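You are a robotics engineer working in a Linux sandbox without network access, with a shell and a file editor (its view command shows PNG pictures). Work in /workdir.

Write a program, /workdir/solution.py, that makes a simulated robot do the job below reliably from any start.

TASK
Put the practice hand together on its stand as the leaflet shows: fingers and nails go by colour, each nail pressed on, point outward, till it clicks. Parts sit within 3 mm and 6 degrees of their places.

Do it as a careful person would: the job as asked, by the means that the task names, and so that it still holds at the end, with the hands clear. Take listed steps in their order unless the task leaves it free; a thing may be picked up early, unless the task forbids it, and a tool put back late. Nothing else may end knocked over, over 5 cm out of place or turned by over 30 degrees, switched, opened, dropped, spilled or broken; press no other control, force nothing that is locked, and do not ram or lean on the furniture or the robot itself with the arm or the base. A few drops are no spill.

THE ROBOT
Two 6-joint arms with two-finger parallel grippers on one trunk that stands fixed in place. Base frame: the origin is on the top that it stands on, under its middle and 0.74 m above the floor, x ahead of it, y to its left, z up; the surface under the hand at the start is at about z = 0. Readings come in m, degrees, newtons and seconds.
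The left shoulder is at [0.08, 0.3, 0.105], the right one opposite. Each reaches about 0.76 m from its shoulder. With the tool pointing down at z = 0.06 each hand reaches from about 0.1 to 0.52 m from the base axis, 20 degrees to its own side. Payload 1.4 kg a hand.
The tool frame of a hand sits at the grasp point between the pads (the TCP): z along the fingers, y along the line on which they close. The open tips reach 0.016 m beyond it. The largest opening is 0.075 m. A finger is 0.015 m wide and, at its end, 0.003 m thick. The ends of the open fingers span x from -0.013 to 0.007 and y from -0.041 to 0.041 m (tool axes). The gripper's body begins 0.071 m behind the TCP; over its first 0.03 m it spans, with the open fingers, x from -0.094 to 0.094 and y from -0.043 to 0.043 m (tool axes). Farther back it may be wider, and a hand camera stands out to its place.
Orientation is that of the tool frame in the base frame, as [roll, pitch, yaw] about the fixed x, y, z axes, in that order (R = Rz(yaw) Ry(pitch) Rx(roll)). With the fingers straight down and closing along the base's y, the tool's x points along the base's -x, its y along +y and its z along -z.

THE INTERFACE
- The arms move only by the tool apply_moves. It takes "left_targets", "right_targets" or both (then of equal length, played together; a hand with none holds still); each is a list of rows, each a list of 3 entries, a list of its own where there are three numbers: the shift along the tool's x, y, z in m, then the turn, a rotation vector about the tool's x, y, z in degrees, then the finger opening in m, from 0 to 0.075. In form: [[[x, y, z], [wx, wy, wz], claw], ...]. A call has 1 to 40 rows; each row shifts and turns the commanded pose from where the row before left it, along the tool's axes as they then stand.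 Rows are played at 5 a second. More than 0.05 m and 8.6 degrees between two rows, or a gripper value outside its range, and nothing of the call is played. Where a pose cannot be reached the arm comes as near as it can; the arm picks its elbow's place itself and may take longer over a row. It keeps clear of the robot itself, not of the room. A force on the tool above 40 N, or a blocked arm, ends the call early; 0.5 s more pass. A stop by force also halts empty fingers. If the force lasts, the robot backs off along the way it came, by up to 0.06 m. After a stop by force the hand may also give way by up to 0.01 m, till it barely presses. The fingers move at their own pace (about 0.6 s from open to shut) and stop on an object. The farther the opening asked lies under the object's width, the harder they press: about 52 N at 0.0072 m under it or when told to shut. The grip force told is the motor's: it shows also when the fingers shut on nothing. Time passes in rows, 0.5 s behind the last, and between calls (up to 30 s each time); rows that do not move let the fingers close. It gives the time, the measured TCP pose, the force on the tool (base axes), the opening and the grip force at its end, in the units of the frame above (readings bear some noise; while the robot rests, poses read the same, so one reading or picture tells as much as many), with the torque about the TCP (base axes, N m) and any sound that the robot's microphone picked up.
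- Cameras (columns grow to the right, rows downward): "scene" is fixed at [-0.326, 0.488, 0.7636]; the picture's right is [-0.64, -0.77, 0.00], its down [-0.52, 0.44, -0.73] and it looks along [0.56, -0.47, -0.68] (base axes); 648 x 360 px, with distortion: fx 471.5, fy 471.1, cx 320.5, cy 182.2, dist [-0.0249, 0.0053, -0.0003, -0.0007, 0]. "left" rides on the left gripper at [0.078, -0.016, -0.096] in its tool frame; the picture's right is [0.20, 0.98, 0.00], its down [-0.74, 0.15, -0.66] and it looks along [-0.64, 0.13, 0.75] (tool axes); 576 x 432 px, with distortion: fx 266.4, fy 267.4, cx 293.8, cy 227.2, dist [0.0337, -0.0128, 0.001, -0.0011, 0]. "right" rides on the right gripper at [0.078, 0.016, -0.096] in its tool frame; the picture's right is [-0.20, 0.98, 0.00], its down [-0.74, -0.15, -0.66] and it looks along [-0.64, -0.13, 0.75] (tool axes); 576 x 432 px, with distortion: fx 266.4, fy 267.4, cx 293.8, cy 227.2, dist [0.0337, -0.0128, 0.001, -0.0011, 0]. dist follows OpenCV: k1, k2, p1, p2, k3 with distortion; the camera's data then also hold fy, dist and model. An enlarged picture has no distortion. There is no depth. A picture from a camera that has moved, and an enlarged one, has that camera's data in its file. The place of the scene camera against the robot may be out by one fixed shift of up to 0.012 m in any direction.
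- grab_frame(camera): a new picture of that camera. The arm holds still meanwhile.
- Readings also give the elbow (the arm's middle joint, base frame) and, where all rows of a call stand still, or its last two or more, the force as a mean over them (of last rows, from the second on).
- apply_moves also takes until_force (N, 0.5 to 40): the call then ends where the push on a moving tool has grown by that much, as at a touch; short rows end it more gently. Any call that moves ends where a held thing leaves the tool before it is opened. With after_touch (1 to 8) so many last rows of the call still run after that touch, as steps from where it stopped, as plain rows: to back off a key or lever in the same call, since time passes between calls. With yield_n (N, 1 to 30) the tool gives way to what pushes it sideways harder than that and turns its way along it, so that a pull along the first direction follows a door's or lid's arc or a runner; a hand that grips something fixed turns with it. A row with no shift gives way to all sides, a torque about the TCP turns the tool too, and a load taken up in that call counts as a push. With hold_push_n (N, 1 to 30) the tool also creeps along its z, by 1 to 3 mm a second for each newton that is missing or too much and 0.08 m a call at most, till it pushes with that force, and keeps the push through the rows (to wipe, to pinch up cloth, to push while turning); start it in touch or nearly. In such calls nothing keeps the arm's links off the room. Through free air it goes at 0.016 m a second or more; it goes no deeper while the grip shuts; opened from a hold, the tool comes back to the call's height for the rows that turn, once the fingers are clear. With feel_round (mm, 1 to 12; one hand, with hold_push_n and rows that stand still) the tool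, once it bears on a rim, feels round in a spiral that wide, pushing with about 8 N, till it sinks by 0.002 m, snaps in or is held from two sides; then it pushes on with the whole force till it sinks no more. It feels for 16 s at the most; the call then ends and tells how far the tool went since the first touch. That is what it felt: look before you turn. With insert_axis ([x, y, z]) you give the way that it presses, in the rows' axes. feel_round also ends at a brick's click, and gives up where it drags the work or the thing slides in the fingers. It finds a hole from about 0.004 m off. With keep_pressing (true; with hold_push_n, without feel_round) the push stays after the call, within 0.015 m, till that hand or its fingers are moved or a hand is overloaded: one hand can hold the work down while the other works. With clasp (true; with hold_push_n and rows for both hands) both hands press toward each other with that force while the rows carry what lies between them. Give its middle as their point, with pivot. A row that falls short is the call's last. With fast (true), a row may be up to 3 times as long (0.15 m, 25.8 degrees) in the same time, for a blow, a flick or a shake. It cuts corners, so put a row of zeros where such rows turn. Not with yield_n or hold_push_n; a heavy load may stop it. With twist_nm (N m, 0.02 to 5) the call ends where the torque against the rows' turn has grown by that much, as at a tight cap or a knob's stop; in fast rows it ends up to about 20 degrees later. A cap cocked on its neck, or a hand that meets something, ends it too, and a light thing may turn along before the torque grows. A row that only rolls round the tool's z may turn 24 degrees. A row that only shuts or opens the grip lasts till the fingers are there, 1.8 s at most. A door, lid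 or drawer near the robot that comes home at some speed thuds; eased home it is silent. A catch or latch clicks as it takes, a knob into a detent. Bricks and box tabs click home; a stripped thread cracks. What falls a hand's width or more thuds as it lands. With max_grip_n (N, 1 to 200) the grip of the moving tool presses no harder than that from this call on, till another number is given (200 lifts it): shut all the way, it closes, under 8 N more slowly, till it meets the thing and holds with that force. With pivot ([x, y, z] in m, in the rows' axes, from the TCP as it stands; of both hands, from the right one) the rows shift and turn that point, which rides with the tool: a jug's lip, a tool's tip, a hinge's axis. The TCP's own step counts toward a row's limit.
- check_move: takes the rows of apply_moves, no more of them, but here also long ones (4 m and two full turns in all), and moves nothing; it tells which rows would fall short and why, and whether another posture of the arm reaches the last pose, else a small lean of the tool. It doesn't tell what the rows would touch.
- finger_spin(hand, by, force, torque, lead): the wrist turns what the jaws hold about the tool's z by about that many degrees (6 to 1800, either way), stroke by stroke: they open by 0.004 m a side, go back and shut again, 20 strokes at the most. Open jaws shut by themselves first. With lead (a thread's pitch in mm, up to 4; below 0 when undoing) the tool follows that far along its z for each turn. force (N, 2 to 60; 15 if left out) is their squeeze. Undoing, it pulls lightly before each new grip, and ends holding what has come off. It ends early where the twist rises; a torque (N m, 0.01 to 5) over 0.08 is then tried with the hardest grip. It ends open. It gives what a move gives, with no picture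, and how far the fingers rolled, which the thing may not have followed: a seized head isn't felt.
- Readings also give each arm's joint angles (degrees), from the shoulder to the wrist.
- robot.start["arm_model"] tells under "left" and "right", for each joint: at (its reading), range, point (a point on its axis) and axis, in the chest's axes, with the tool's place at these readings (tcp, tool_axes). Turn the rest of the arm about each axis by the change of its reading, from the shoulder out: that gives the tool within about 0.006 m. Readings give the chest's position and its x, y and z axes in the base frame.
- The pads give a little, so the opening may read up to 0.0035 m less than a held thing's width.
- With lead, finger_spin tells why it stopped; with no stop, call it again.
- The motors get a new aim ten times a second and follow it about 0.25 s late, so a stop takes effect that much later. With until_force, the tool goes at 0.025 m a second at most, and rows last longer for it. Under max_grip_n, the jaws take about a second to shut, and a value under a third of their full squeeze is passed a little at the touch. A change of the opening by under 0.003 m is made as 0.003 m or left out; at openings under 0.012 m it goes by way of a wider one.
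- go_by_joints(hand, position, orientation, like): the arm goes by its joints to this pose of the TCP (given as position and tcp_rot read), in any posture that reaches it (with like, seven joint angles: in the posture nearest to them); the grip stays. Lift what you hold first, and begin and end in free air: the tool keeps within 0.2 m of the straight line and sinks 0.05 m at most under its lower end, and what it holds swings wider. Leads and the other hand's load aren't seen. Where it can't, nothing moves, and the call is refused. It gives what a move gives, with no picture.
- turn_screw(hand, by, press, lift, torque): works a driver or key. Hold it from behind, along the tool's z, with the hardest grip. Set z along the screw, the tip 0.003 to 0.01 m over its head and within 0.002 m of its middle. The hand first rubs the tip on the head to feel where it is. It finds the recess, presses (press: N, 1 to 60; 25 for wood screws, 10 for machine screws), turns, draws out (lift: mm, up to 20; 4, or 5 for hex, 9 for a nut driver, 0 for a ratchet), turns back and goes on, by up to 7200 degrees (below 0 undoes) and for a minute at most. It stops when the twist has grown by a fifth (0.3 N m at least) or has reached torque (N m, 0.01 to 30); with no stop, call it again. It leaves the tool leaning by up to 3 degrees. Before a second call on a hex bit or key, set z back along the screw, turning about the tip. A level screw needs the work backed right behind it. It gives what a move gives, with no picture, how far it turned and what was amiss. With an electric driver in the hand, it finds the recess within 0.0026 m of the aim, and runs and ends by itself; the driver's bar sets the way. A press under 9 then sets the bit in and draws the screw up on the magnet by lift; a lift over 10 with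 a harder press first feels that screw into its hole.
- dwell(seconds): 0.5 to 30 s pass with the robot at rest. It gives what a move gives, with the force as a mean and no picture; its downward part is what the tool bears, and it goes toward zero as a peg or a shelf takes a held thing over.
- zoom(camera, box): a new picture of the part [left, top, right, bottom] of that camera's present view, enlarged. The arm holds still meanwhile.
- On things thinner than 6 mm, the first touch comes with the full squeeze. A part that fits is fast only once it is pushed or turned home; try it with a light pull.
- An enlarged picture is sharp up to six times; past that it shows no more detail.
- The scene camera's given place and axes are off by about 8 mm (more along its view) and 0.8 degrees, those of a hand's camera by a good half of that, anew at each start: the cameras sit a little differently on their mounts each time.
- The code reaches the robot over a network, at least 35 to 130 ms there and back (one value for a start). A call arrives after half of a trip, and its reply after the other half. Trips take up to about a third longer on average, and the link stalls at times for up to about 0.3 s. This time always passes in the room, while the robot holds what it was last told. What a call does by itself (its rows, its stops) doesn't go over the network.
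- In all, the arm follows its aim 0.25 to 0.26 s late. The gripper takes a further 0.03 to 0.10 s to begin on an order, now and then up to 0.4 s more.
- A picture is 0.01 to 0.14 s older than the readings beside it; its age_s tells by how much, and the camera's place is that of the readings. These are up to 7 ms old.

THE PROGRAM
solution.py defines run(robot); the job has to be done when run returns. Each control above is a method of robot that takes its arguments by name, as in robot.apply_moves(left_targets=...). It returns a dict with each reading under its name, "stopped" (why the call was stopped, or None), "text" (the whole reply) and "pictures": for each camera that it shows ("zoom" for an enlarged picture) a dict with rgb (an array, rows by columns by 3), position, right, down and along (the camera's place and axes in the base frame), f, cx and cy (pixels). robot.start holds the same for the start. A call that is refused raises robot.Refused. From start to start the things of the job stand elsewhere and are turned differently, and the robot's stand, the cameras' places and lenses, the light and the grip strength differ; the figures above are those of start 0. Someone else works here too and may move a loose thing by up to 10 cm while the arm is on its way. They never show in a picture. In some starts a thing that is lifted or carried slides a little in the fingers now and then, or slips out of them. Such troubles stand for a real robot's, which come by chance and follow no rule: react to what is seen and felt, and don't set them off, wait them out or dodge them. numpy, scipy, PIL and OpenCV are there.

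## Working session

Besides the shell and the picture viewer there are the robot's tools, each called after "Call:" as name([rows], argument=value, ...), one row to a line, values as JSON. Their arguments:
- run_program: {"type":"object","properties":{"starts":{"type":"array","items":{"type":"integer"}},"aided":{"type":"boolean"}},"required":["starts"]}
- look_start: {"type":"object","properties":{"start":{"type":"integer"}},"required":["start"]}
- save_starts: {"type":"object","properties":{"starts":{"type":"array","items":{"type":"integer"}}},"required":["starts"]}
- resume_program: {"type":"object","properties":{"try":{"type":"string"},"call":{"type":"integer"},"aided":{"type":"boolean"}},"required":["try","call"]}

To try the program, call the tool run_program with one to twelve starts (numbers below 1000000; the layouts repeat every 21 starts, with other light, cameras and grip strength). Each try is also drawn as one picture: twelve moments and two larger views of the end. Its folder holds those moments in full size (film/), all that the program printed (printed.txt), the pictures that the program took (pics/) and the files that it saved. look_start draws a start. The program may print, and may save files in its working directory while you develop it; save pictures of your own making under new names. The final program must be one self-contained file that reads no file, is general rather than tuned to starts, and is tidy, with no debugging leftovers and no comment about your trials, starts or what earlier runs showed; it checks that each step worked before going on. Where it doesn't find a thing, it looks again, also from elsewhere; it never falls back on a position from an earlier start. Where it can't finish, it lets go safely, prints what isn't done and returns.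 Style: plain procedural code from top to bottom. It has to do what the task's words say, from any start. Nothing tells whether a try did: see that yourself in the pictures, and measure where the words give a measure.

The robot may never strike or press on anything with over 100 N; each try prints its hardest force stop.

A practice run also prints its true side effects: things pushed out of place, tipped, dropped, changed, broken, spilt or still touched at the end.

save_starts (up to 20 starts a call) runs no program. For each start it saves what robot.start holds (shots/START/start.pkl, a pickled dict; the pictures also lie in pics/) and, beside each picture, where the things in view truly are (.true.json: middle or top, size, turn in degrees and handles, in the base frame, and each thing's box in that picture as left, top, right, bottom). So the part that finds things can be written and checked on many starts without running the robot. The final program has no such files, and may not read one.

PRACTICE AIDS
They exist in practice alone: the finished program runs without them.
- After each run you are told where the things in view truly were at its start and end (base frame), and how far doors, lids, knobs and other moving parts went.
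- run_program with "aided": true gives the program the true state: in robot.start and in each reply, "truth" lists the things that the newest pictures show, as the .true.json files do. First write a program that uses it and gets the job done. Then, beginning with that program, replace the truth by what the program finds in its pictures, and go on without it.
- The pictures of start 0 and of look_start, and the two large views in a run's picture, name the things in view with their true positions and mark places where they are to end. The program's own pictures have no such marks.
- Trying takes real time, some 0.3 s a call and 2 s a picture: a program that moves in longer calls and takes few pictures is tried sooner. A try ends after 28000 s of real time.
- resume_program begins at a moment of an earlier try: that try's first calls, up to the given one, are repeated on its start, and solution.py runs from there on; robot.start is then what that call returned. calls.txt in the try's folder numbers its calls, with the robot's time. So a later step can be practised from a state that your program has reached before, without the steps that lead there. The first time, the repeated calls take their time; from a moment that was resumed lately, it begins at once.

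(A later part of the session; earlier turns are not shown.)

```bash
cd /workdir && cat src/60_moving.py src/70_room.py src/75_finding.py
```

```text
# ---------------------------------------------------------------- moving
# The joints are springs with dry friction: each comes to rest a little short of its aim. How much
# is learnt as the arm moves, and a push is made by leading the aims farther beyond the joints.

def read_pose(reply, side):
    turn = Rotation.from_euler("xyz", reply[side + "_tcp_rot"], degrees=True)
    return frame(turn.as_matrix(), reply[side + "_position"])


def rows_for(arm, aims):
    """Rows that lead from the present aim through joint aims, split where they would be too long."""
    corners = np.vstack([arm.aim, aims])
    tools = links(arm.base, corners)[-1]
    steps = step_between(tools[:-1], tools[1:])
    counts = np.maximum(length(steps[:, :3]) / 0.042, length(steps[:, 3:]) / (7.5 * DEG)).astype(int) + 1
    between = [np.linspace(start, end, count + 1)[1:] for start, end, count in zip(corners, aims, counts)]
    tools = links(arm.base, np.vstack([arm.aim] + between))[-1]
    steps = step_between(np.eye(4), inverse(tools[:-1]) @ tools[1:])
    return [[step[:3].tolist(), (step[3:] / DEG).tolist(), float(arm.grip)] for step in steps]


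def listen(job, reply):
    job.clicks += sum(sound in str(reply.get("heard", "")) for sound in ("snap", "click"))
    return reply


def renew_aim(job, arm):
    """Rows are steps from the robot's aim, so give it an aim that is known, right where the arm is."""
    aim, arm.adrift = arm.q + USUAL_LEAD, False
    tool = links(arm.base, aim)[-1]
    try:
        reply = job.robot.go_by_joints(
            hand=arm.side, position=tool[:3, 3].tolist(), like=list(arm.angles),
            orientation=Rotation.from_matrix(tool[:3, :3]).as_euler("xyz", degrees=True).tolist())
    except job.robot.Refused as refusal:
        say('REFUSED', refusal)
        return
    arm.aim, arm.lead = aim, USUAL_LEAD
    note_joints(job, arm, joints_for(arm.base, read_pose(reply, arm.side)))
    say('renewed', arm.side, ((arm.aim - arm.q) / DEG).round(2).tolist())


def send(job, arm, aims, **options):
    """Play joint aims in one call, and see that it ran to its end with the load still in the jaws."""
    reply = listen(job, job.robot.apply_moves(**{arm.side + "_targets": rows_for(arm, aims)}, **options))
    stopped, fell_short = reply["stopped"], "out of reach" in reply["text"]
    reached = joints_for(arm.base, read_pose(reply, arm.side))
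    on_the_way = [] if stopped or fell_short else [q for q in aims[:-1] if abs(q[0] - reached[0]) > DEG]
    note_joints(job, arm, np.array(on_the_way + [reached]))
    arm.aim = reached if stopped else aims[-1]
    arm.angles, arm.opening = reply[arm.side + "_joint angles"], max(reply[arm.side + "_opening"], 0.0)
    for each in job.arms:
        each.adrift |= bool(stopped)
    if fell_short and not stopped:
        renew_aim(job, arm)
    if arm.load is not None and ("left the tool" in str(stopped) or arm.opening < arm.width / 2 - 2 * MM):
        body = arm.load
        detach(job, arm, np.zeros(6))
        raise Setback(f"the {body.name} slipped out of the jaws")
    if stopped or fell_short:
        raise Setback(f"the {arm.side} arm stopped short")


def band_of(arm, q):
    """How far friction holds each joint from its aim. The shoulder's grows as the arm stretches out."""
    reach = length((links(arm.base, q)[2][..., :3, 3] - arm.foot)[..., :2])
    return arm.band * np.maximum(reach[..., None] / 0.32, 0.5) ** np.array([0, 1, 0, 0, 0, 0])


def learn_friction(arm, turned, ways):
    """Fit the band in which friction holds each joint to where the joint has come to rest."""
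    ways = np.where(ways != 0, ways, np.sign(turned) * (np.abs(turned) > 0.1 * DEG))
    lag, band = arm.aim - arm.q - arm.lead, band_of(arm, arm.q)
    beyond = lag - np.where(ways != 0, ways * band, np.clip(lag, -band, band))
    gain = 0.6 if np.abs(turned).max() < 10 * DEG else 0.3
    arm.lead = np.clip(arm.lead + np.where(ways != 0, gain, 1) * np.clip(beyond, -0.6 * DEG, 0.6 * DEG), -2 * DEG, 2 * DEG)
    arm.band = np.clip(arm.band + 0.15 * ways * beyond * (gain > 0.5), 0.7 * FRICTION_BAND, 1.5 * FRICTION_BAND)


def follow(job, arm, path, free=True):
    """Move through read joint angles, a row for each."""
    aims, ways, before, start = [], np.zeros(6), arm.q, arm.q
    for q in path:
        moving = np.abs(q - before) > 0.02 * DEG
        ways, before = np.where(moving, np.sign(q - before), ways), np.where(moving, q, before)
        aims.append(q + arm.lead + ways * band_of(arm, q))
    for first in range(0, len(aims), 30):
        send(job, arm, aims[first:first + 30])
    if free:
        miss = step_between(*links(arm.base, np.array([path[-1], arm.q]))[-1])
        H.misses.append(np.r_[np.abs(arm.q - start).max(), miss, arm.lead, arm.band, start, path[-1], arm.aim, arm.q, H.t])
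        if length(miss[:3]) > 0.02 or length(miss[3:]) > 4 * DEG:
            say('DESYNC', arm.side, mmdeg(miss), 'at', arm.q / DEG)
            renew_aim(job, arm)
            raise Setback(f"the {arm.side} arm was held up")
        learn_friction(arm, arm.q - start, ways)


def line_between(start, end, pace):
    """Poses along a straight line from after its start to its end, at most pace metres apart."""
    step = step_between(start, end)
    count = int(max(1, np.ceil(length(step[:3]) / pace), np.ceil(length(step[3:]) / (5 * DEG))))
    return nudged(start, np.linspace(0, 1, count + 1)[1:, None] * step)


def path_through(arm, tools):
    path = readings_for(arm, np.array(tools))
    if joint_room(path).min() < -JOINT_RESERVE:
        raise Setback(f"the {arm.side} arm cannot reach")
    return path


def glide(job, arm, tool, pace=0.015, free=True):
    """Move the tool along a straight line."""
    follow(job, arm, path_through(arm, line_between(tool_pose(arm), tool, pace)), free)


def sweep(arm, start, end):
    """Joint angles on the way from start to end, eased at both ends and close enough together to be rows."""
    tools = links(arm.base, np.linspace(start, end, 21))[-1]
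    steps = step_between(tools[:-1], tools[1:])
    count = int(20 * max(length(steps[:, :3]).max() / 0.03, length(steps[:, 3:]).max() / (6 * DEG))) + 1
    shares = np.r_[0.4, np.arange(1, count), count - 0.4, count] / count
    return start + shares[:, None] * (end - start)


def point_slopes(arm, spot):
    """How a spot of the tool moves with each joint (3 x 6)."""
    places = carry(links(arm.base, arm.q + np.vstack([np.zeros(6), 1e-6 * np.eye(6)]))[-1], [spot])[:, 0]
    return (places[1:] - places[0]).T / 1e-6


def spot_at(arm, spot):
    return carry(tool_pose(arm), [spot])[0]


def home_in(job, arm, spot, target, tolerance, drop=0.0):
    """Bring a spot of the tool to where the shoulder alone would lower it by drop onto a target.

    The wrist and the shoulder are moved first, since they take the finest steps.
    """
    for _ in range(8):
        slopes = point_slopes(arm, spot)
        miss = target - spot_at(arm, spot) + drop * slopes[:, 1] / slopes[Z, 1]
        shares = (slopes * (0.005, 0.3, 0.005, 1, 1, 0)).T
        turns = shares @ np.linalg.solve(slopes @ shares, miss)
        shifts = np.abs(turns) * length(slopes.T) / tolerance / (1, 6 if drop else 1, 1, 1, 1, 1)
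        if shifts.max() < 1:
            return
        follow(job, arm, [arm.q + np.clip(turns, -2 * DEG, 2 * DEG) * (shifts > 0.7)])


def sink(job, arm, depth):
    """Lower the tool by the shoulder alone, which leaves the wrist as it was set."""
    q = arm.q.copy()
    q[1] -= depth / point_slopes(arm, TIP)[Z, 1]
    follow(job, arm, np.linspace(arm.q, q, 5)[1:], free=False)


def push(job, arm, tools, spot, force):
    """Lead the tool through poses while a spot of it pushes with a force in N, given in the base's axes."""
    send(job, arm, path_through(arm, tools) + arm.lead + force @ point_slopes(arm, spot) / STIFFNESS)


def press(job, arm, spot, forces):
    """Push straight down with growing forces until something clicks, then ease off.

    It also ends where the spot skids aside. Returns whether it clicked, and how the spot moved.
    """
    start, clicks, moved = tool_pose(arm), job.clicks, np.zeros(3)
    for force in forces:
        push(job, arm, [raised(start, moved[Z])] * 2, spot, -force * UP)
        moved = spot_at(arm, spot) - carry(start, [spot])[0]
        say(' force', force, moved * 1000)
        if moved[Z] < -0.02 or length(moved[:2]) > 4 * MM or job.clicks > clicks:
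            break
    for share in (0.4, 0):
        push(job, arm, [tool_pose(arm)] * 2, spot, -share * force * UP)
    return job.clicks > clicks, moved


def set_opening(job, arm, opening, force=200):
    """Open or shut the jaws where they are, and wait for them."""
    arm.grip = opening
    send(job, arm, np.tile(arm.q + arm.lead, (2 if force > 60 else 7, 1)), max_grip_n=force)


# ---------------------------------------------------------------- room to move

MAP_CORNER = np.array([-0.3, -0.9])
MAP_SIZE = np.array([1.3, 1.7])
FINE, COARSE = 2 * MM, 10 * MM
TRAVEL_GAP = 0.018
UNKNOWN_HEIGHT = 0.27


def cells_of(points, cell):
    """The map cells under points, as a pair of index arrays."""
    index = ((points[..., :2] - MAP_CORNER) / cell).astype(np.int32)
    return tuple(np.clip(index[..., axis], 0, round(MAP_SIZE[axis] / cell) - 1) for axis in (X, Y))


def map_points(cell):
    """The middles of all map cells, on the table."""
    xs, ys = (MAP_CORNER[axis] + (np.arange(round(MAP_SIZE[axis] / cell)) + 0.5) * cell for axis in (X, Y))
    return np.stack(np.broadcast_arrays(xs[:, None], ys, 0.0), -1)


def disc(radius):
    """Squared distances from the middle, in cells, and which of them lie within a radius."""
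    steps = np.arange(-int(radius), int(radius) + 1)
    squares = steps[:, None] ** 2 + steps ** 2
    return squares, (squares <= radius ** 2).astype(np.uint8)


def height_map(job, ignored):
    """How high the known things stand over each fine cell."""
    points = map_points(FINE)
    heights = np.zeros(points.shape[:2], np.float32)
    for body in job.bodies:
        if body.shape is None or body.pose is None or body.hand or any(body is other for other in ignored):
            continue
        for faces, corners in zip(body.shape.solids, body.shape.parts):
            rows, columns = cells_of(carry(body.pose, corners), FINE)
            patch = np.s_[rows.min():rows.max() + 1, columns.min():columns.max() + 1]
            planes = faces @ inverse(body.pose)
            levels = -(points[patch] @ planes[:, :3].T + planes[:, 3]) / (planes[:, Z] + 1e-9)
            top, bottom = levels[..., planes[:, Z] > -1e-9].min(-1), levels[..., planes[:, Z] <= -1e-9].max(-1)
            heights[patch] = np.maximum(heights[patch], np.where(top >= bottom, top, 0))
    return heights


def survey_room(job, ignored=()):
    """Height maps that the jaws, the gripper's body and the middles of the links have to stay above.

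    The wary ones keep more distance from tall things.
    """
    heights = np.maximum(height_map(job, ignored), np.where(job.known, 0, UNKNOWN_HEIGHT).astype(np.float32))
    step = round(COARSE / FINE)
    squares, reach = disc(LINK_RADIUS / COARSE)
    bulge = np.sqrt(np.maximum(LINK_RADIUS ** 2 - squares * COARSE ** 2, 0))
    jaws = cv2.dilate(heights, disc(1)[1])
    room = Record(heights=heights, jaws=np.where(jaws > 0, jaws, -3 * MM), body=[], links=[])
    for level in (heights, np.maximum(heights, cv2.dilate(heights * (heights > 0.04), disc(0.02 / FINE)[1]))):
        room.body.append(cv2.dilate(level, disc(4)[1]) + 3 * MM)
        coarse = level.reshape(len(level) // step, step, -1, step).max((1, 3))
        room.links.append(grey_dilation(coarse, footprint=reach, structure=bulge))
    return room


def arm_balls(arm, q):
    """Middles of balls that cover an arm at read joint angles, and its tool's pose.

    Of the balls, the first three lie next to the shoulder and the last three cover the gripper.
    """
    shoulder, elbow, _, neck, tool = true_links(arm, q)
    balls = [carry(shoulder, [(0, 0, z) for z in np.linspace(0, UPPER_ARM, 7)]),
             carry(elbow, [(x, 0, FOREARM[1]) for x in np.linspace(0.03, FOREARM[0], 5)]),
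             carry(neck, [(-0.03, 0, 0.03), (0, 0, 0), (0.04, 0, 0)]),
             carry(tool, [(-0.06, 0, -0.08), (0.07, 0, -0.095), (-0.02, 0, -0.045)])]
    return np.concatenate(balls, -2), tool


def clearance(room, arm, q, opening, cargo=None, wide=False):
    """How far an arm at read joint angles (n x 6) stays from things and itself: plainly, and warily (2 x n).

    Cargo is points in the tool frame. With wide, the jaws keep as far away as the gripper's body.
    """
    balls, tool = arm_balls(arm, q)
    jaws = jaw_points(opening) if cargo is None else np.vstack([jaw_points(opening), cargo])
    tests = [(balls[:, 3:-3], room.links, COARSE), (carry(tool, GRIPPER_POINTS), room.body, FINE),
             (carry(tool, jaws), room.body if wide else [room.jaws] * 2, FINE)]
    tests = [(points[..., Z], maps, cells_of(points, cell)) for points, maps, cell in tests]
    gaps = np.min([[(levels - heights[cells]).min(-1) for heights in maps] for levels, maps, cells in tests], 0)
    from_upper_arm = length(balls[:, -3:, None] - balls[:, None, :5]).min((1, 2)) - 1.8 * LINK_RADIUS
    from_other_shoulder = length((balls - arm.foot * (1, -1, 1))[..., :2]).min(-1) - 2.7 * LINK_RADIUS
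    return np.minimum(gaps, np.minimum(from_upper_arm, from_other_shoulder))


def other_arm(job, arm):
    return next(each for each in job.arms if each is not arm)


def travel_gaps(job, room, arm, q):
    """How far an arm at read joint angles (n x 6) stays from things and from the other arm (2 x n)."""
    other = other_arm(job, arm)
    apart = length(arm_balls(arm, q)[0][:, :, None] - arm_balls(other, other.q)[0]).min((1, 2)) - 2.6 * LINK_RADIUS
    cargo = None if arm.load is None else carry(arm.load.pose, arm.load.shape.points)
    return np.minimum(apart, clearance(room, arm, q, max(arm.opening, arm.grip), cargo, True))


def plan_travel(job, arm, goal):
    """Read joint angles to sweep through, so as to reach a goal without touching anything; or None."""
    room, ends = survey_room(job), np.array([arm.q, goal])
    end_tips, end_gaps = links(arm.base, ends)[-1][:, :3, 3], travel_gaps(job, room, arm, ends)

    def open_way(start, end):
        """The gap may shrink toward the two ends of the whole way, as far as it is small there."""
        q = np.linspace(start, end, int(np.abs(end - start).max() / (1.5 * DEG)) + 3)
        away = length(links(arm.base, q)[-1][:, None, :3, 3] - end_tips)
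        needed = np.minimum((end_gaps[..., None, :] + 0.15 * away).min(-1) - 2 * MM, TRAVEL_GAP)
        needed[1] = np.where(((away < 0.08) & (end_gaps[1] < end_gaps[0])).any(-1), -1, needed[1])
        return bool((travel_gaps(job, room, arm, q) > needed).all())

    if open_way(*ends):
        return [goal]
    count = 1000
    stops = arm.q + job.random.choice([0, 0, 0.25, 0.5, 0.75, 1, 1], (count, 1)) * (goal - arm.q)
    stops += job.random.uniform(0, 1, (count, 1)) ** 2 * (0, 1, 1, 1, 0, 0) * (PERCH - stops)
    stops += job.random.normal(0, 12 * DEG, (count, 6)) * job.random.uniform(0, 1.5, (count, 1))
    stops = stops[(joint_room(stops) > 0) & (travel_gaps(job, room, arm, stops)[0] > TRAVEL_GAP)]
    trees = [[[end]] for end in ends]
    for stop in stops[np.argsort(effort(stops - arm.q) + effort(stops - goal))[:400]]:
        joins = []
        for tree in trees:
            nearest = sorted(tree[1:], key=lambda way: effort(way[-1] - stop))[:2]
            joins.append(next((way for way in tree[:1] + nearest if open_way(way[-1], stop)), None))
            tree += [joins[-1] + [stop]] if joins[-1] else []
        if all(joins):
            return joins[0][1:] + [stop] + joins[1][::-1]
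    return None


def effort(turns):
    return length(turns * (1, 1.5, 1, 0.6, 0.5, 0.3))


def pass_through(job, arm, stops):
    if arm.adrift:
        renew_aim(job, arm)
    follow(job, arm, np.vstack([sweep(arm, start, end) for start, end in zip([arm.q] + stops, stops)]))


def travel(job, arm, goal):
    """Go to read joint angles through free air."""
    stops = plan_travel(job, arm, goal)
    if stops is None:
        raise Setback(f"the {arm.side} arm finds no free way")
    pass_through(job, arm, stops)


def park(job, arm):
    """Draw an arm up and turn it a little outward, away from the other arm's work."""
    rest = PERCH + (np.sign(arm.foot[Y]) * 25 * DEG, 0, 0, 0, 0, 0)
    if arm.load is None and np.abs(arm.q - rest).max() > 3 * DEG:
        travel(job, arm, rest)


def take_vantage(job, arm, points, distance, used=(), steepness=50 * DEG):
    """Go to where an arm's camera sees points from about a distance and from none of the used directions."""
    count, middle, room = 3000, points.mean(0), survey_room(job)
    turns, tilts, leans, across, up, away = job.random.uniform(
        (-np.pi, -1, -0.8, -0.4, -0.6, 0.8), (np.pi, 0.6, 0.8, 0.4, -0.25, 1.6), (count, 6)).T
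    axes = spin(Z, turns) @ DOWN @ spin(Y, tilts) @ spin(X, leans)
    sights = unit(np.c_[across, up, np.ones(count)]) * (away * distance)[:, None]
    tools = shift(*(middle - carry(axes @ arm.camera.pose, sights[:, None])[:, 0]).T) @ axes
    q = readings_for(arm, tools)
    usable = joint_room(q) > 0
    usable[usable] = travel_gaps(job, room, arm, q[usable])[1] > 0.03
    q, away, eyes = q[usable], away[usable], (tools[usable] @ arm.camera.pose)[:, :3, 3]
    directions = unit(eyes - middle)
    costs = 0.3 * effort(q - arm.q) + 2 * np.abs(away - 1) + 2 * np.abs(np.arcsin(directions[:, Z]) - steepness)
    costs += sum(3 * np.exp(-(length(directions - direction) / 0.6) ** 2) for direction in used)
    for k in np.argsort(costs)[:30]:
        stops = in_sight(job, eyes[k], middle + [(0, 0, 0.03)], [arm.jaws]).all() and plan_travel(job, arm, q[k])
        if stops:
            pass_through(job, arm, stops)
            return directions[k]
    return None


# ---------------------------------------------------------------- finding things

NAIL_AT_REST = shift(z=5.9 * MM) @ spin(X, -24 * DEG)


def rests_of(body):
    """The ways in which a thing can lie on a level top."""
    if body.kind == "nail":
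        rolled = [shift(z=height * MM) @ spin(Y, side * roll * DEG)
                  for height, roll in ((5, 42), (6.2, 170)) for side in (-1, 1)]
        return [NAIL_AT_REST, shift(z=TAB_DEPTH * MM)] + rolled
    return [np.eye(4)]


def floors_under(job, point):
    """The heights of the level tops that a thing round a point may lie on."""
    floors = [0.0]
    for body, height, border in ((job.stand, PLATE_TOP, 0.015), (job.holder, HOLDER_TOP, 0.015)):
        if body.pose is not None:
            outside = (np.abs(carry(inverse(body.pose), [point])[0]) - body.shape.corners.max(0))[:2].max()
            floors = floors * bool(outside > -border) + [height * MM] * bool(outside < border)
    return floors


def resting_poses(job, body, point, turn):
    """The poses in which a thing can lie over a point with its y axis turned by an angle."""
    floors = floors_under(job, point) if body.parent else [0.0]
    rests = [raised(rest, floor) for floor in floors for rest in rests_of(body)]
    if body.kind == "nail" and HOLDER_TOP * MM in floors:
        rests.append(shift(z=POST_TOP * MM))
    return shift(*point[:2]) @ spin(Z, turn) @ np.array(rests)


def settle(job, body):
    """Take in that a thing which was seen in its seat, or lying on a top, is borne by it."""
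    if body.seated:
        learn(job, body.parent, body, body.seat, HANDLING[body.kind].fit)
        return
    rests = resting_poses(job, body, body.pose[:3, 3], heading(body.pose))
    tilt = 5 if body.kind == "nail" else 0.2
    misses = length((step_between(body.pose, rests) / spread(1, 1, 4, 8 + tilt, 8 + tilt, 1))[:, 2:5])
    if misses.min() < 1:
        learn(job, job.trunk, body, rests[misses.argmin()], certainty(np.inf, np.inf, 0.2 + tilt / 10, tilt, tilt, np.inf))


def try_guesses(job, view, body, guesses, spreads):
    """Fit each guess at a body's pose to a view, and add the fit's quality to its score."""
    for guess in guesses:
        assume(job, body, guess.pose, spreads)
        expected, _, prior = sighting(job, view.camera, body)
        fit = fit_outline(job, view, body, expected, prior)
        if fit:
            guess.pose = view.pose @ fit.pose
            guess.score += fit.quality - 0.005 * fit.surprise ** 2
    guesses.sort(key=lambda guess: -guess.score)
```

```bash
cd /workdir && cat src/80_planning.py src/85_handling.py
```

```text
# ---------------------------------------------------------------- choosing grasps
# Few grasps reach both where a part lies and its seat. Where none does, the part is put down on a
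# free spot and taken anew, by either hand. Costs count in such steps.

STANDOFF = 0.06
PAD = np.array([1.1, 0, 9.5]) * MM
# By kind: the part's width and the jaws' squeeze in N; how far it is lifted, how high it
# hovers before it is seated, how far it may then be rolled, the point of it that goes in first,
# and how closely its seat holds it.
HANDLING = {
    "palm": Record(width=0.046, squeeze=30, rise=0.03, hover=0.0235, roll=6 * DEG, key=(0, 0, 0),
                   fit=certainty(0.6, 0.6, 0.15, 0.15, 0.15, 1)),
    "finger": Record(width=0.017, squeeze=30, rise=0.03, hover=0.025, roll=16 * DEG, key=(0, 0, 0),
                     fit=certainty(0.7, 0.7, 0.15, 0.3, 0.5, np.inf)),
    "nail": Record(width=0.015, squeeze=50, rise=0.024, hover=0.0093, roll=4 * DEG,
                   key=(0, TAB_MIDDLE * MM, -TAB_DEPTH * MM), fit=certainty(0.5, 0.7, 2, 3, 3, 4))}


def opening_for(width):
    return 1.28 * width + 7 * MM


def jaw_poses(turns, tilts, leans, width):
    """Tool poses round a thing of some width at the origin, with the jaws' lowest corner level with it.

    A tilt is about the closing line and lifts the camera; a lean is across it and lifts one jaw.
    """
    depth = 6 * MM * (np.cos(tilts) + np.abs(np.sin(tilts)))
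    height = np.abs(np.sin(leans)) * width / 2
    return shift(z=height) @ spin(Z, turns) @ spin(X, leans) @ shift(z=depth) @ DOWN @ spin(Y, tilts) @ shift(*-PAD)


def grasps_of(body):
    """Tool poses in a part's frame that take it across its width, and what each costs for its lean."""
    if body.kind == "palm":
        places, most_tilt, most_lean = (-45, -54, -62), 36, 0
    elif body.kind == "finger":
        places, most_tilt, most_lean = (0.55 * SLOT_PLACES[body.colour] + 3,), 36, 32
    else:
        places, most_tilt, most_lean = (-2.5,), 54, 32
    places, turns, tilts, leans = combinations(places, (-90, 90), np.arange(-most_tilt, most_tilt + 1, 9),
                                               np.arange(-most_lean, most_lean + 1, 8))
    floors = np.minimum(0.6 - 0.2 * np.abs(leans), -0.8) - np.abs(tilts) / 45 if body.kind == "nail" else 2.5
    tools = shift(0, places * MM, floors * MM) @ jaw_poses(turns * DEG, tilts * DEG, leans * DEG, HANDLING[body.kind].width)
    gripper = carry(tools, np.vstack([jaw_points(HANDLING[body.kind].width + 5 * MM), GRIPPER_POINTS]))
    fits = (gap_to_solids(body.shape.solids, gripper) > 0).all(-1) | (body.kind != "palm")
    return Record(tools=tools[fits], costs=((leans / 16) ** 2 * 0.6 + np.abs(places - places[0]) / 60)[fits])


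def strain(room, arm, body, tools, reserve=0.0):
    """What it costs an arm to work on a part at tool poses: endless where it is out of reach or blocked."""
    flat, handling = tools.reshape(-1, 4, 4), HANDLING[body.kind]
    q = readings_for(arm, np.stack([flat, raised(flat, handling.rise)]))
    spare = joint_room(q).min(0) + reserve
    gaps = np.full((2, len(flat)), -1.0)
    for index in np.array_split(np.flatnonzero(spare > 0), len(flat) // 4000 + 1):
        gaps[:, index] = clearance(room, arm, q[0, index], opening_for(handling.width)) + reserve / DEG * MM
    costs = np.exp(-np.abs(spare) / (3 * DEG)) + 0.5 * np.exp(-np.abs(gaps[0]) / (1.5 * MM)) + (gaps[1] < 0)
    costs += 0.3 * ((np.arcsin(flat[:, Z, X]) - 8 * DEG) / (40 * DEG)) ** 4
    return np.where(gaps[0] > 0, costs, np.inf).reshape(tools.shape[:-2])


def seat_of(body):
    return place_of(body.parent) @ body.seat


def seats_for(body):
    """The seat on the parent, also rolled a little either way, and what each roll costs."""
    handling, shares = HANDLING[body.kind], np.linspace(-1, 1, 5)
    key = shift(*handling.key)
    return body.seat @ key @ spin(Y, shares * handling.roll) @ inverse(key), 1.2 * shares ** 2


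def seat_costs(room, arm, body, grasps, reserve=0.0):
    """What it costs an arm to seat a part that it holds by any of some grasps (seats x grasps)."""
    seats, costs = seats_for(body)
    tools = (place_of(body.parent) @ seats)[:, None] @ grasps
    tilts, leans = np.arcsin(grasps[:, Z, X]), np.arcsin(grasps[:, Z, Y])
    fussiness = 1.2 if body.kind == "nail" else 0.3
    costs = costs[:, None] + fussiness * (((tilts - 5 * DEG) / (28 * DEG)) ** 2 + (leans / (20 * DEG)) ** 4)
    blind = grasps[:, Y, X] * (-1 if body.kind == "palm" else 1) > 0
    return costs + 0.4 * blind + strain(room, arm, body, tools, reserve)


def family_of(job, body):
    """A body and all that sits on it."""
    return [body] + [each for part in job.parts if part.parent is body and part.seated for each in family_of(job, part)]


def free_spots(job, room, body, count):
    """Poses in which a part could lie on bare table, well away from all else."""
    crowded = cv2.dilate(((room.heights > 0) | ~job.table).astype(np.uint8), disc(0.016 / FINE)[1])
    crowded |= cv2.distanceTransform((room.heights < 0.04).astype(np.uint8), cv2.DIST_L2, 5) * FINE < 0.07
    places = map_points(FINE)[crowded == 0]
    places = places[np.min([length(places - arm.foot) for arm in job.arms], 0) < 0.55]
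    places = places[job.random.integers(len(places), size=6 * count)]
    spots = shift(*places.T) @ spin(Z, job.random.uniform(-np.pi, np.pi, len(places))) @ rests_of(body)[0]
    return spots[~crowded[cells_of(carry(spots, body.shape.points), FINE)].any(-1)][:count]


def plan_for(job, body):
    """What it costs to finish a part from each grasp of each arm, and from each of some free spots."""
    grasps, family = grasps_of(body), family_of(job, body)
    room, seat_room = survey_room(job, family), survey_room(job, family + [body.parent] * (body.kind == "nail"))
    spots = free_spots(job, room, body, 60000 // len(grasps.tools))[:600]
    held = np.array([seat_costs(seat_room, arm, body, grasps.tools).min(0) for arm in job.arms])
    at_spots = np.stack([strain(room, arm, body, spots[:, None] @ grasps.tools) for arm in job.arms], 1)
    for _ in range(3):
        lying = np.sort((at_spots + grasps.costs + held).reshape(len(spots), -1), 1)[:, :2].mean(1) + 1
        held = np.minimum(held, (at_spots + lying[:, None, None]).min(0))
    return Record(room=room, seat_room=seat_room, grasps=grasps.tools, spots=spots, held=held + grasps.costs, lying=lying)


def pick_costs(job, plan, body, poses):
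    """What it costs to finish a part that lies at poses (... x 4 x 4), by each arm and grasp (... x 2 x grasps)."""
    return np.stack([strain(plan.room, arm, body, poses[..., None, :, :] @ plan.grasps) for arm in job.arms], -2) + plan.held


def best_hold(job, body):
    """The arm and the grasp that work best on a part at its seat."""
    grasps, room = grasps_of(body), survey_room(job, family_of(job, body) + [body.parent] * (body.kind == "nail"))
    costs = np.array([seat_costs(room, arm, body, grasps.tools, JOINT_RESERVE / 2)[2] + grasps.costs for arm in job.arms])
    return cheapest(job, costs, grasps.tools)


def cheapest(job, costs, grasps):
    """The arm and grasp with the least cost; after setbacks, chance has a growing say."""
    costs = costs + 0.3 * job.setbacks * job.random.uniform(size=costs.shape)
    which, grasp = np.unravel_index(costs.argmin(), costs.shape)
    if not np.isfinite(costs[which, grasp]):
        raise Setback("neither arm can reach")
    return job.arms[which], grasps[grasp]


# ---------------------------------------------------------------- handling

def reaches(arm, tool):
    return joint_room(readings_for(arm, tool)) > -JOINT_RESERVE / 2


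def come_over(job, arm, body, tool):
    """Travel to above a tool pose for a part, as far back as the arm can reach."""
    park(job, other_arm(job, arm))
    low = raised(tool, HANDLING[body.kind].rise)
    stands = [each for each in (raised(low, 0.025), low @ shift(z=-0.025)) if reaches(arm, each)]
    travel(job, arm, path_through(arm, (stands + [low])[:1])[0])


def rise(job, arm, height):
    """Lift the tool straight up, or draw it back where the arm cannot reach that."""
    tool = tool_pose(arm)
    ways = [raised(tool, height), raised(tool @ shift(z=-height / 2), height / 2), tool @ shift(z=-height)]
    for way in [each for each in ways if reaches(arm, each)][:1]:
        glide(job, arm, way, 0.008)


def expect(job, arm, body):
    """Look at a thing that the next move depends on, if it should show."""
    if len(marks_in_view(job, arm.camera, body).points) >= 12 and not look_at(job, arm.camera, body):
        body.seen = False
        raise Setback(f"the {body.name} is not where it was")


def check_load(job, arm):
    """Measure how a part lies in the jaws, where it may have slid or swung."""
    body = arm.load
    for slide in (1, 4):
        loosen(job, body, slide * spread(0.8, 0.05, 0.8, 0.6, 3, 0.3), PAD)
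        if look_at(job, arm.camera, body, least_match=0.6 + 0.025 * slide):
            return True
    return False


def take_hold(job, arm, body, width):
    """Shut the jaws on a part that lies between them and is about so wide there."""
    set_opening(job, arm, 0.0, HANDLING[body.kind].squeeze)
    say('shut', arm.opening * 1000, tr(body))
    if not 0.7 * width - 2 * MM < arm.opening < width + 4 * MM:
        body.seen = False
        raise Setback(f"the jaws missed the {body.name}")
    arm.width, arm.misses, body.seated = arm.opening, 0, False
    attach(job, body, arm, spread(0.8, 0.5, 0.8, 6, 3, 3))
    middle = carry(inverse(body.pose), [PAD])[0] * (0, 1, 0) + middle_of(body) * (0, 0, 1)
    body.pose = shift(y=-carry(body.pose, [middle])[0, Y]) @ body.pose
    if body.kind == "palm":
        body.shape = palm_shape(arm.opening / MM)


def reach_down(job, arm, body, grasp, opening, short):
    """Bring the jaws by eye to a pose in a part's frame, but for the last short way down."""
    arm.grip = opening
    come_over(job, arm, body, body.pose @ grasp)
    expect(job, arm, body)
    glide(job, arm, raised(body.pose @ grasp, HANDLING[body.kind].rise))
    look_at(job, arm.camera, body)
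    glide(job, arm, raised(body.pose @ grasp, short + MM), 0.006)
    home_in(job, arm, PAD, carry(body.pose @ grasp, [PAD])[0] + short * UP, 0.5 * MM if body.kind == "nail" else MM)


def pick(job, arm, body, grasp, width):
    reach_down(job, arm, body, grasp, opening_for(width), 0)
    take_hold(job, arm, body, width)
    rise(job, arm, HANDLING[body.kind].rise)
    check_load(job, arm)


def let_go(job, arm):
    """Open the jaws, rise clear of the part and see how it lies."""
    body = arm.load
    set_opening(job, arm, min(arm.width + (0.02 if body.kind == "palm" else 0.009), WIDE_OPEN))
    detach(job, arm, np.zeros(6))
    loosen(job, body, spread(1, 1, 2, 4, 4, 3), spot_at(arm, PAD))
    review(job, arm, body)


def review(job, arm, body):
    """Rise clear of a part that was worked on, and look at it."""
    rise(job, arm, HANDLING[body.kind].rise)
    set_opening(job, arm, max(arm.grip, 0.05))
    body.seen = look_at(job, arm.camera, body)
    if body.seen:
        body.seated = in_seat(body)
        say('review', body.name, mmdeg(offset_of(body)), toff(body))
        settle(job, body)


def put_down(job, arm, spot):
    body = arm.load
    come_over(job, arm, body, spot @ inverse(body.pose))
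    check_load(job, arm)
    glide(job, arm, raised(spot @ inverse(body.pose), 0.01))
    glide(job, arm, spot @ inverse(body.pose), 0.003, free=False)
    let_go(job, arm)


def lower_load(job, arm):
    """Set the load down on whatever lies straight below it."""
    points = np.vstack([corners_of(arm.load), carry(tool_pose(arm), jaw_points(arm.opening))])
    drop = (points[:, Z] - survey_room(job).jaws[cells_of(points, FINE)]).min() - 3 * MM
    rise(job, arm, -drop)
    let_go(job, arm)


def share_in_view(job, arm, q, body):
    """What share of a body's marks, the sharp ones counting most, an arm's camera would see at joint angles."""
    present, arm.q = arm.q, q
    line = marks_in_view(job, arm.camera, body)
    arm.q = present
    return np.sum(line.noise ** -2.0) / sum(part.count * part.noise ** -2 for part in body.shape.marks)


def approach_seat(job, arm, seat):
    """Come over a seat, on the way looking at its parent from a place where the load does not hide it."""
    body = arm.load
    park(job, other_arm(job, arm))
    loosen(job, body.parent, spread(0.7, 0.7, 0, 0, 0, 0.4))
    steps = job.random.uniform(-1, 1, (400, 6)) * spread(110, 110, 20, 15, 15, 20) * np.linspace(0, 1, 400)[:, None] ** 0.6
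    q = readings_for(arm, raised(nudged(place_of(body.parent) @ seat @ inverse(body.pose), steps), 0.05))
    usable = joint_room(q) > 0
    usable[usable] = travel_gaps(job, survey_room(job), arm, q[usable])[0] > 0.012
    tried = np.flatnonzero(usable)[::usable.sum() // 50 + 1]
    if len(tried):
        shares = np.array([share_in_view(job, arm, q[k], body.parent) for k in tried])
        best = tried[np.argmax(np.sqrt(np.minimum(shares, 0.5)) - 2 * length(steps[tried, :3]) - 0.2 * length(steps[tried, 3:]))]
        say('peek', body.name, '%.2f' % shares[0], 'best %.0f' % (1000 * length(steps[best, :3])), '%.2f' % shares[tried == best][0])
        travel(job, arm, q[best])
        expect(job, arm, body.parent)
    come_over(job, arm, body, place_of(body.parent) @ seat @ inverse(body.pose))


def aim_at_seat(job, arm, seat):
    """Bring the held part from above its parent to just over a seat on it, by eye."""
    body = arm.load
    handling = HANDLING[body.kind]

    def goal():
        return place_of(body.parent) @ seat

    glide(job, arm, raised(goal() @ inverse(body.pose), handling.rise))
    check_load(job, arm)
    look_at(job, arm.camera, body.parent)
    glide(job, arm, raised(goal() @ inverse(body.pose), handling.hover + MM), 0.006)
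    for again in (True, False):
        key, drop = carry(body.pose, [handling.key])[0], 3.5 * MM
        home_in(job, arm, key, carry(raised(goal(), handling.hover - drop), [handling.key])[0], 0.25 * MM, drop)
        if again:
            look_at(job, arm.camera, body.parent)
    return key


def offset_of(body):
    """How far a part is shifted and turned from its seat, in the seat's axes."""
    key = shift(*HANDLING[body.kind].key)
    return step_between(key, inverse(seat_of(body)) @ place_of(body) @ key)


def in_seat(body):
    if body.parent is None or body.parent.pose is None or body.hand:
        return False
    offset = offset_of(body)
    return length(offset[:2]) < 4 * MM and offset[Z] < 6.5 * MM and length(offset[3:5]) < 14 * DEG


def set_in(job, arm, seat):
    """Lower the held palm onto its pins, or the held finger into its socket; where it sticks, try a little aside."""
    body = arm.load
    inward = 0.7 * (body.kind == "finger")
    for across, along in ((0, 0), (0, -1.8), (0, 1.8), (1.8, 0), (-1.8, 0), (0, -3.6)):
        key = aim_at_seat(job, arm, seat @ shift(across * MM, (along - inward) * MM))
        sink(job, arm, 8 * MM)
        glide(job, arm, raised(place_of(body.parent) @ seat @ inverse(body.pose), -MM), 0.003, free=False)
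        press(job, arm, key, (3, 6))
        if body.kind == "finger":
            loosen(job, body, spread(1, 0.1, 1, 1, 5, 1), PAD)
            look_at(job, arm.camera, body)
        say('set in', across, along, mmdeg(offset_of(body)), toff(body))
        if offset_of(body)[Z] < 8 * MM:
            let_go(job, arm)
            return
        loosen(job, body.parent, spread(1, 1, 0, 0, 0, 0.5))
        glide(job, arm, raised(place_of(body.parent) @ seat @ inverse(body.pose), HANDLING[body.kind].rise), 0.006, free=False)
    raise Setback(f"the {body.name} did not go in")


def press_on(job, arm, seat):
    """Press the held nail's tab into its finger's slot, trying a little to each side if it stands on the rim."""
    body = arm.load
    for across, along in ((0, 0), (0, 0), (0.7, 0), (-0.7, 0), (0, 0.8), (0, -0.8)):
        key = aim_at_seat(job, arm, shift(across * MM, along * MM) @ seat)
        sink(job, arm, offset_of(body)[Z] - TAB_DEPTH * MM + MM)
        say('before', mmdeg(offset_of(body)), toff(body))
        body.clicked, moved = press(job, arm, key, (3, 6, 10, 14, 18, 22))
        say('pressed', across, along, body.clicked, moved * 1000, mmdeg(offset_of(body)), toff(body))
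        if body.clicked or (length(offset_of(body)[:2]) < 2 * MM and offset_of(body)[Z] < 3.5 * MM):
            let_go(job, arm)
            return
        loosen(job, body.parent, spread(0.2, 0.2, 0.1, 0.3, 0.3, 0.5))
    raise Setback(f"the {body.name} did not go in")


def press_home(job, body):
    """Push a nail that stands in its slot down with the jaws' ends until it clicks."""
    arm, grasp = best_hold(job, body)
    reach_down(job, arm, body, raised(grasp, 7 * MM), 6 * MM, 3 * MM)
    sink(job, arm, 3 * MM)
    body.clicked, _ = press(job, arm, TIP, range(4, 37, 4))
    loosen(job, body, spread(0.5, 0.5, 3, 3, 3, 1))
    loosen(job, body.parent, spread(0.2, 0.2, 0.1, 0.3, 0.3, 1))
    review(job, arm, body)


def straighten(job, body):
    """Swivel a finger in its socket until it points the way it should."""
    arm, grasp = best_hold(job, body)
    reach_down(job, arm, body, grasp, opening_for(HANDLING["finger"].width), 0)
    look_at(job, arm.camera, body.parent)
    take_hold(job, arm, body, HANDLING["finger"].width)
    check_load(job, arm)
    glide(job, arm, seat_of(body) @ inverse(body.pose), 0.003, free=False)
    home_in(job, arm, PAD, carry(seat_of(body) @ inverse(body.pose), [PAD])[0], 0.5 * MM)
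    let_go(job, arm)


def deliver(job, plan, arm):
    """Seat the held part, or else put it down where a better grasp can take it."""
    body = arm.load
    grasp = inverse(body.pose)
    seating = seat_costs(plan.seat_room, arm, body, grasp[None], JOINT_RESERVE / 2)[:, 0]
    resting = strain(plan.room, arm, body, plan.spots @ grasp, JOINT_RESERVE / 2) + np.minimum(plan.lying, 50)
    resting += 2 * length(plan.spots[:, :3, 3] - place_of(body)[:3, 3])
    say('deliver', euler(grasp), 'seat', seating.min().round(1), 'rest', resting.min().round(1), plan.spots[resting.argmin(), :2, 3] * 1000)
    if not np.isfinite(min(seating.min(), resting.min())):
        lower_load(job, arm)
    elif resting.min() < seating.min() + 2 * arm.misses:
        put_down(job, arm, plan.spots[resting.argmin()])
    else:
        seat = seats_for(body)[0][seating.argmin()]
        arm.misses += 1
        approach_seat(job, arm, seat)
        (press_on if body.kind == "nail" else set_in)(job, arm, seat)
```

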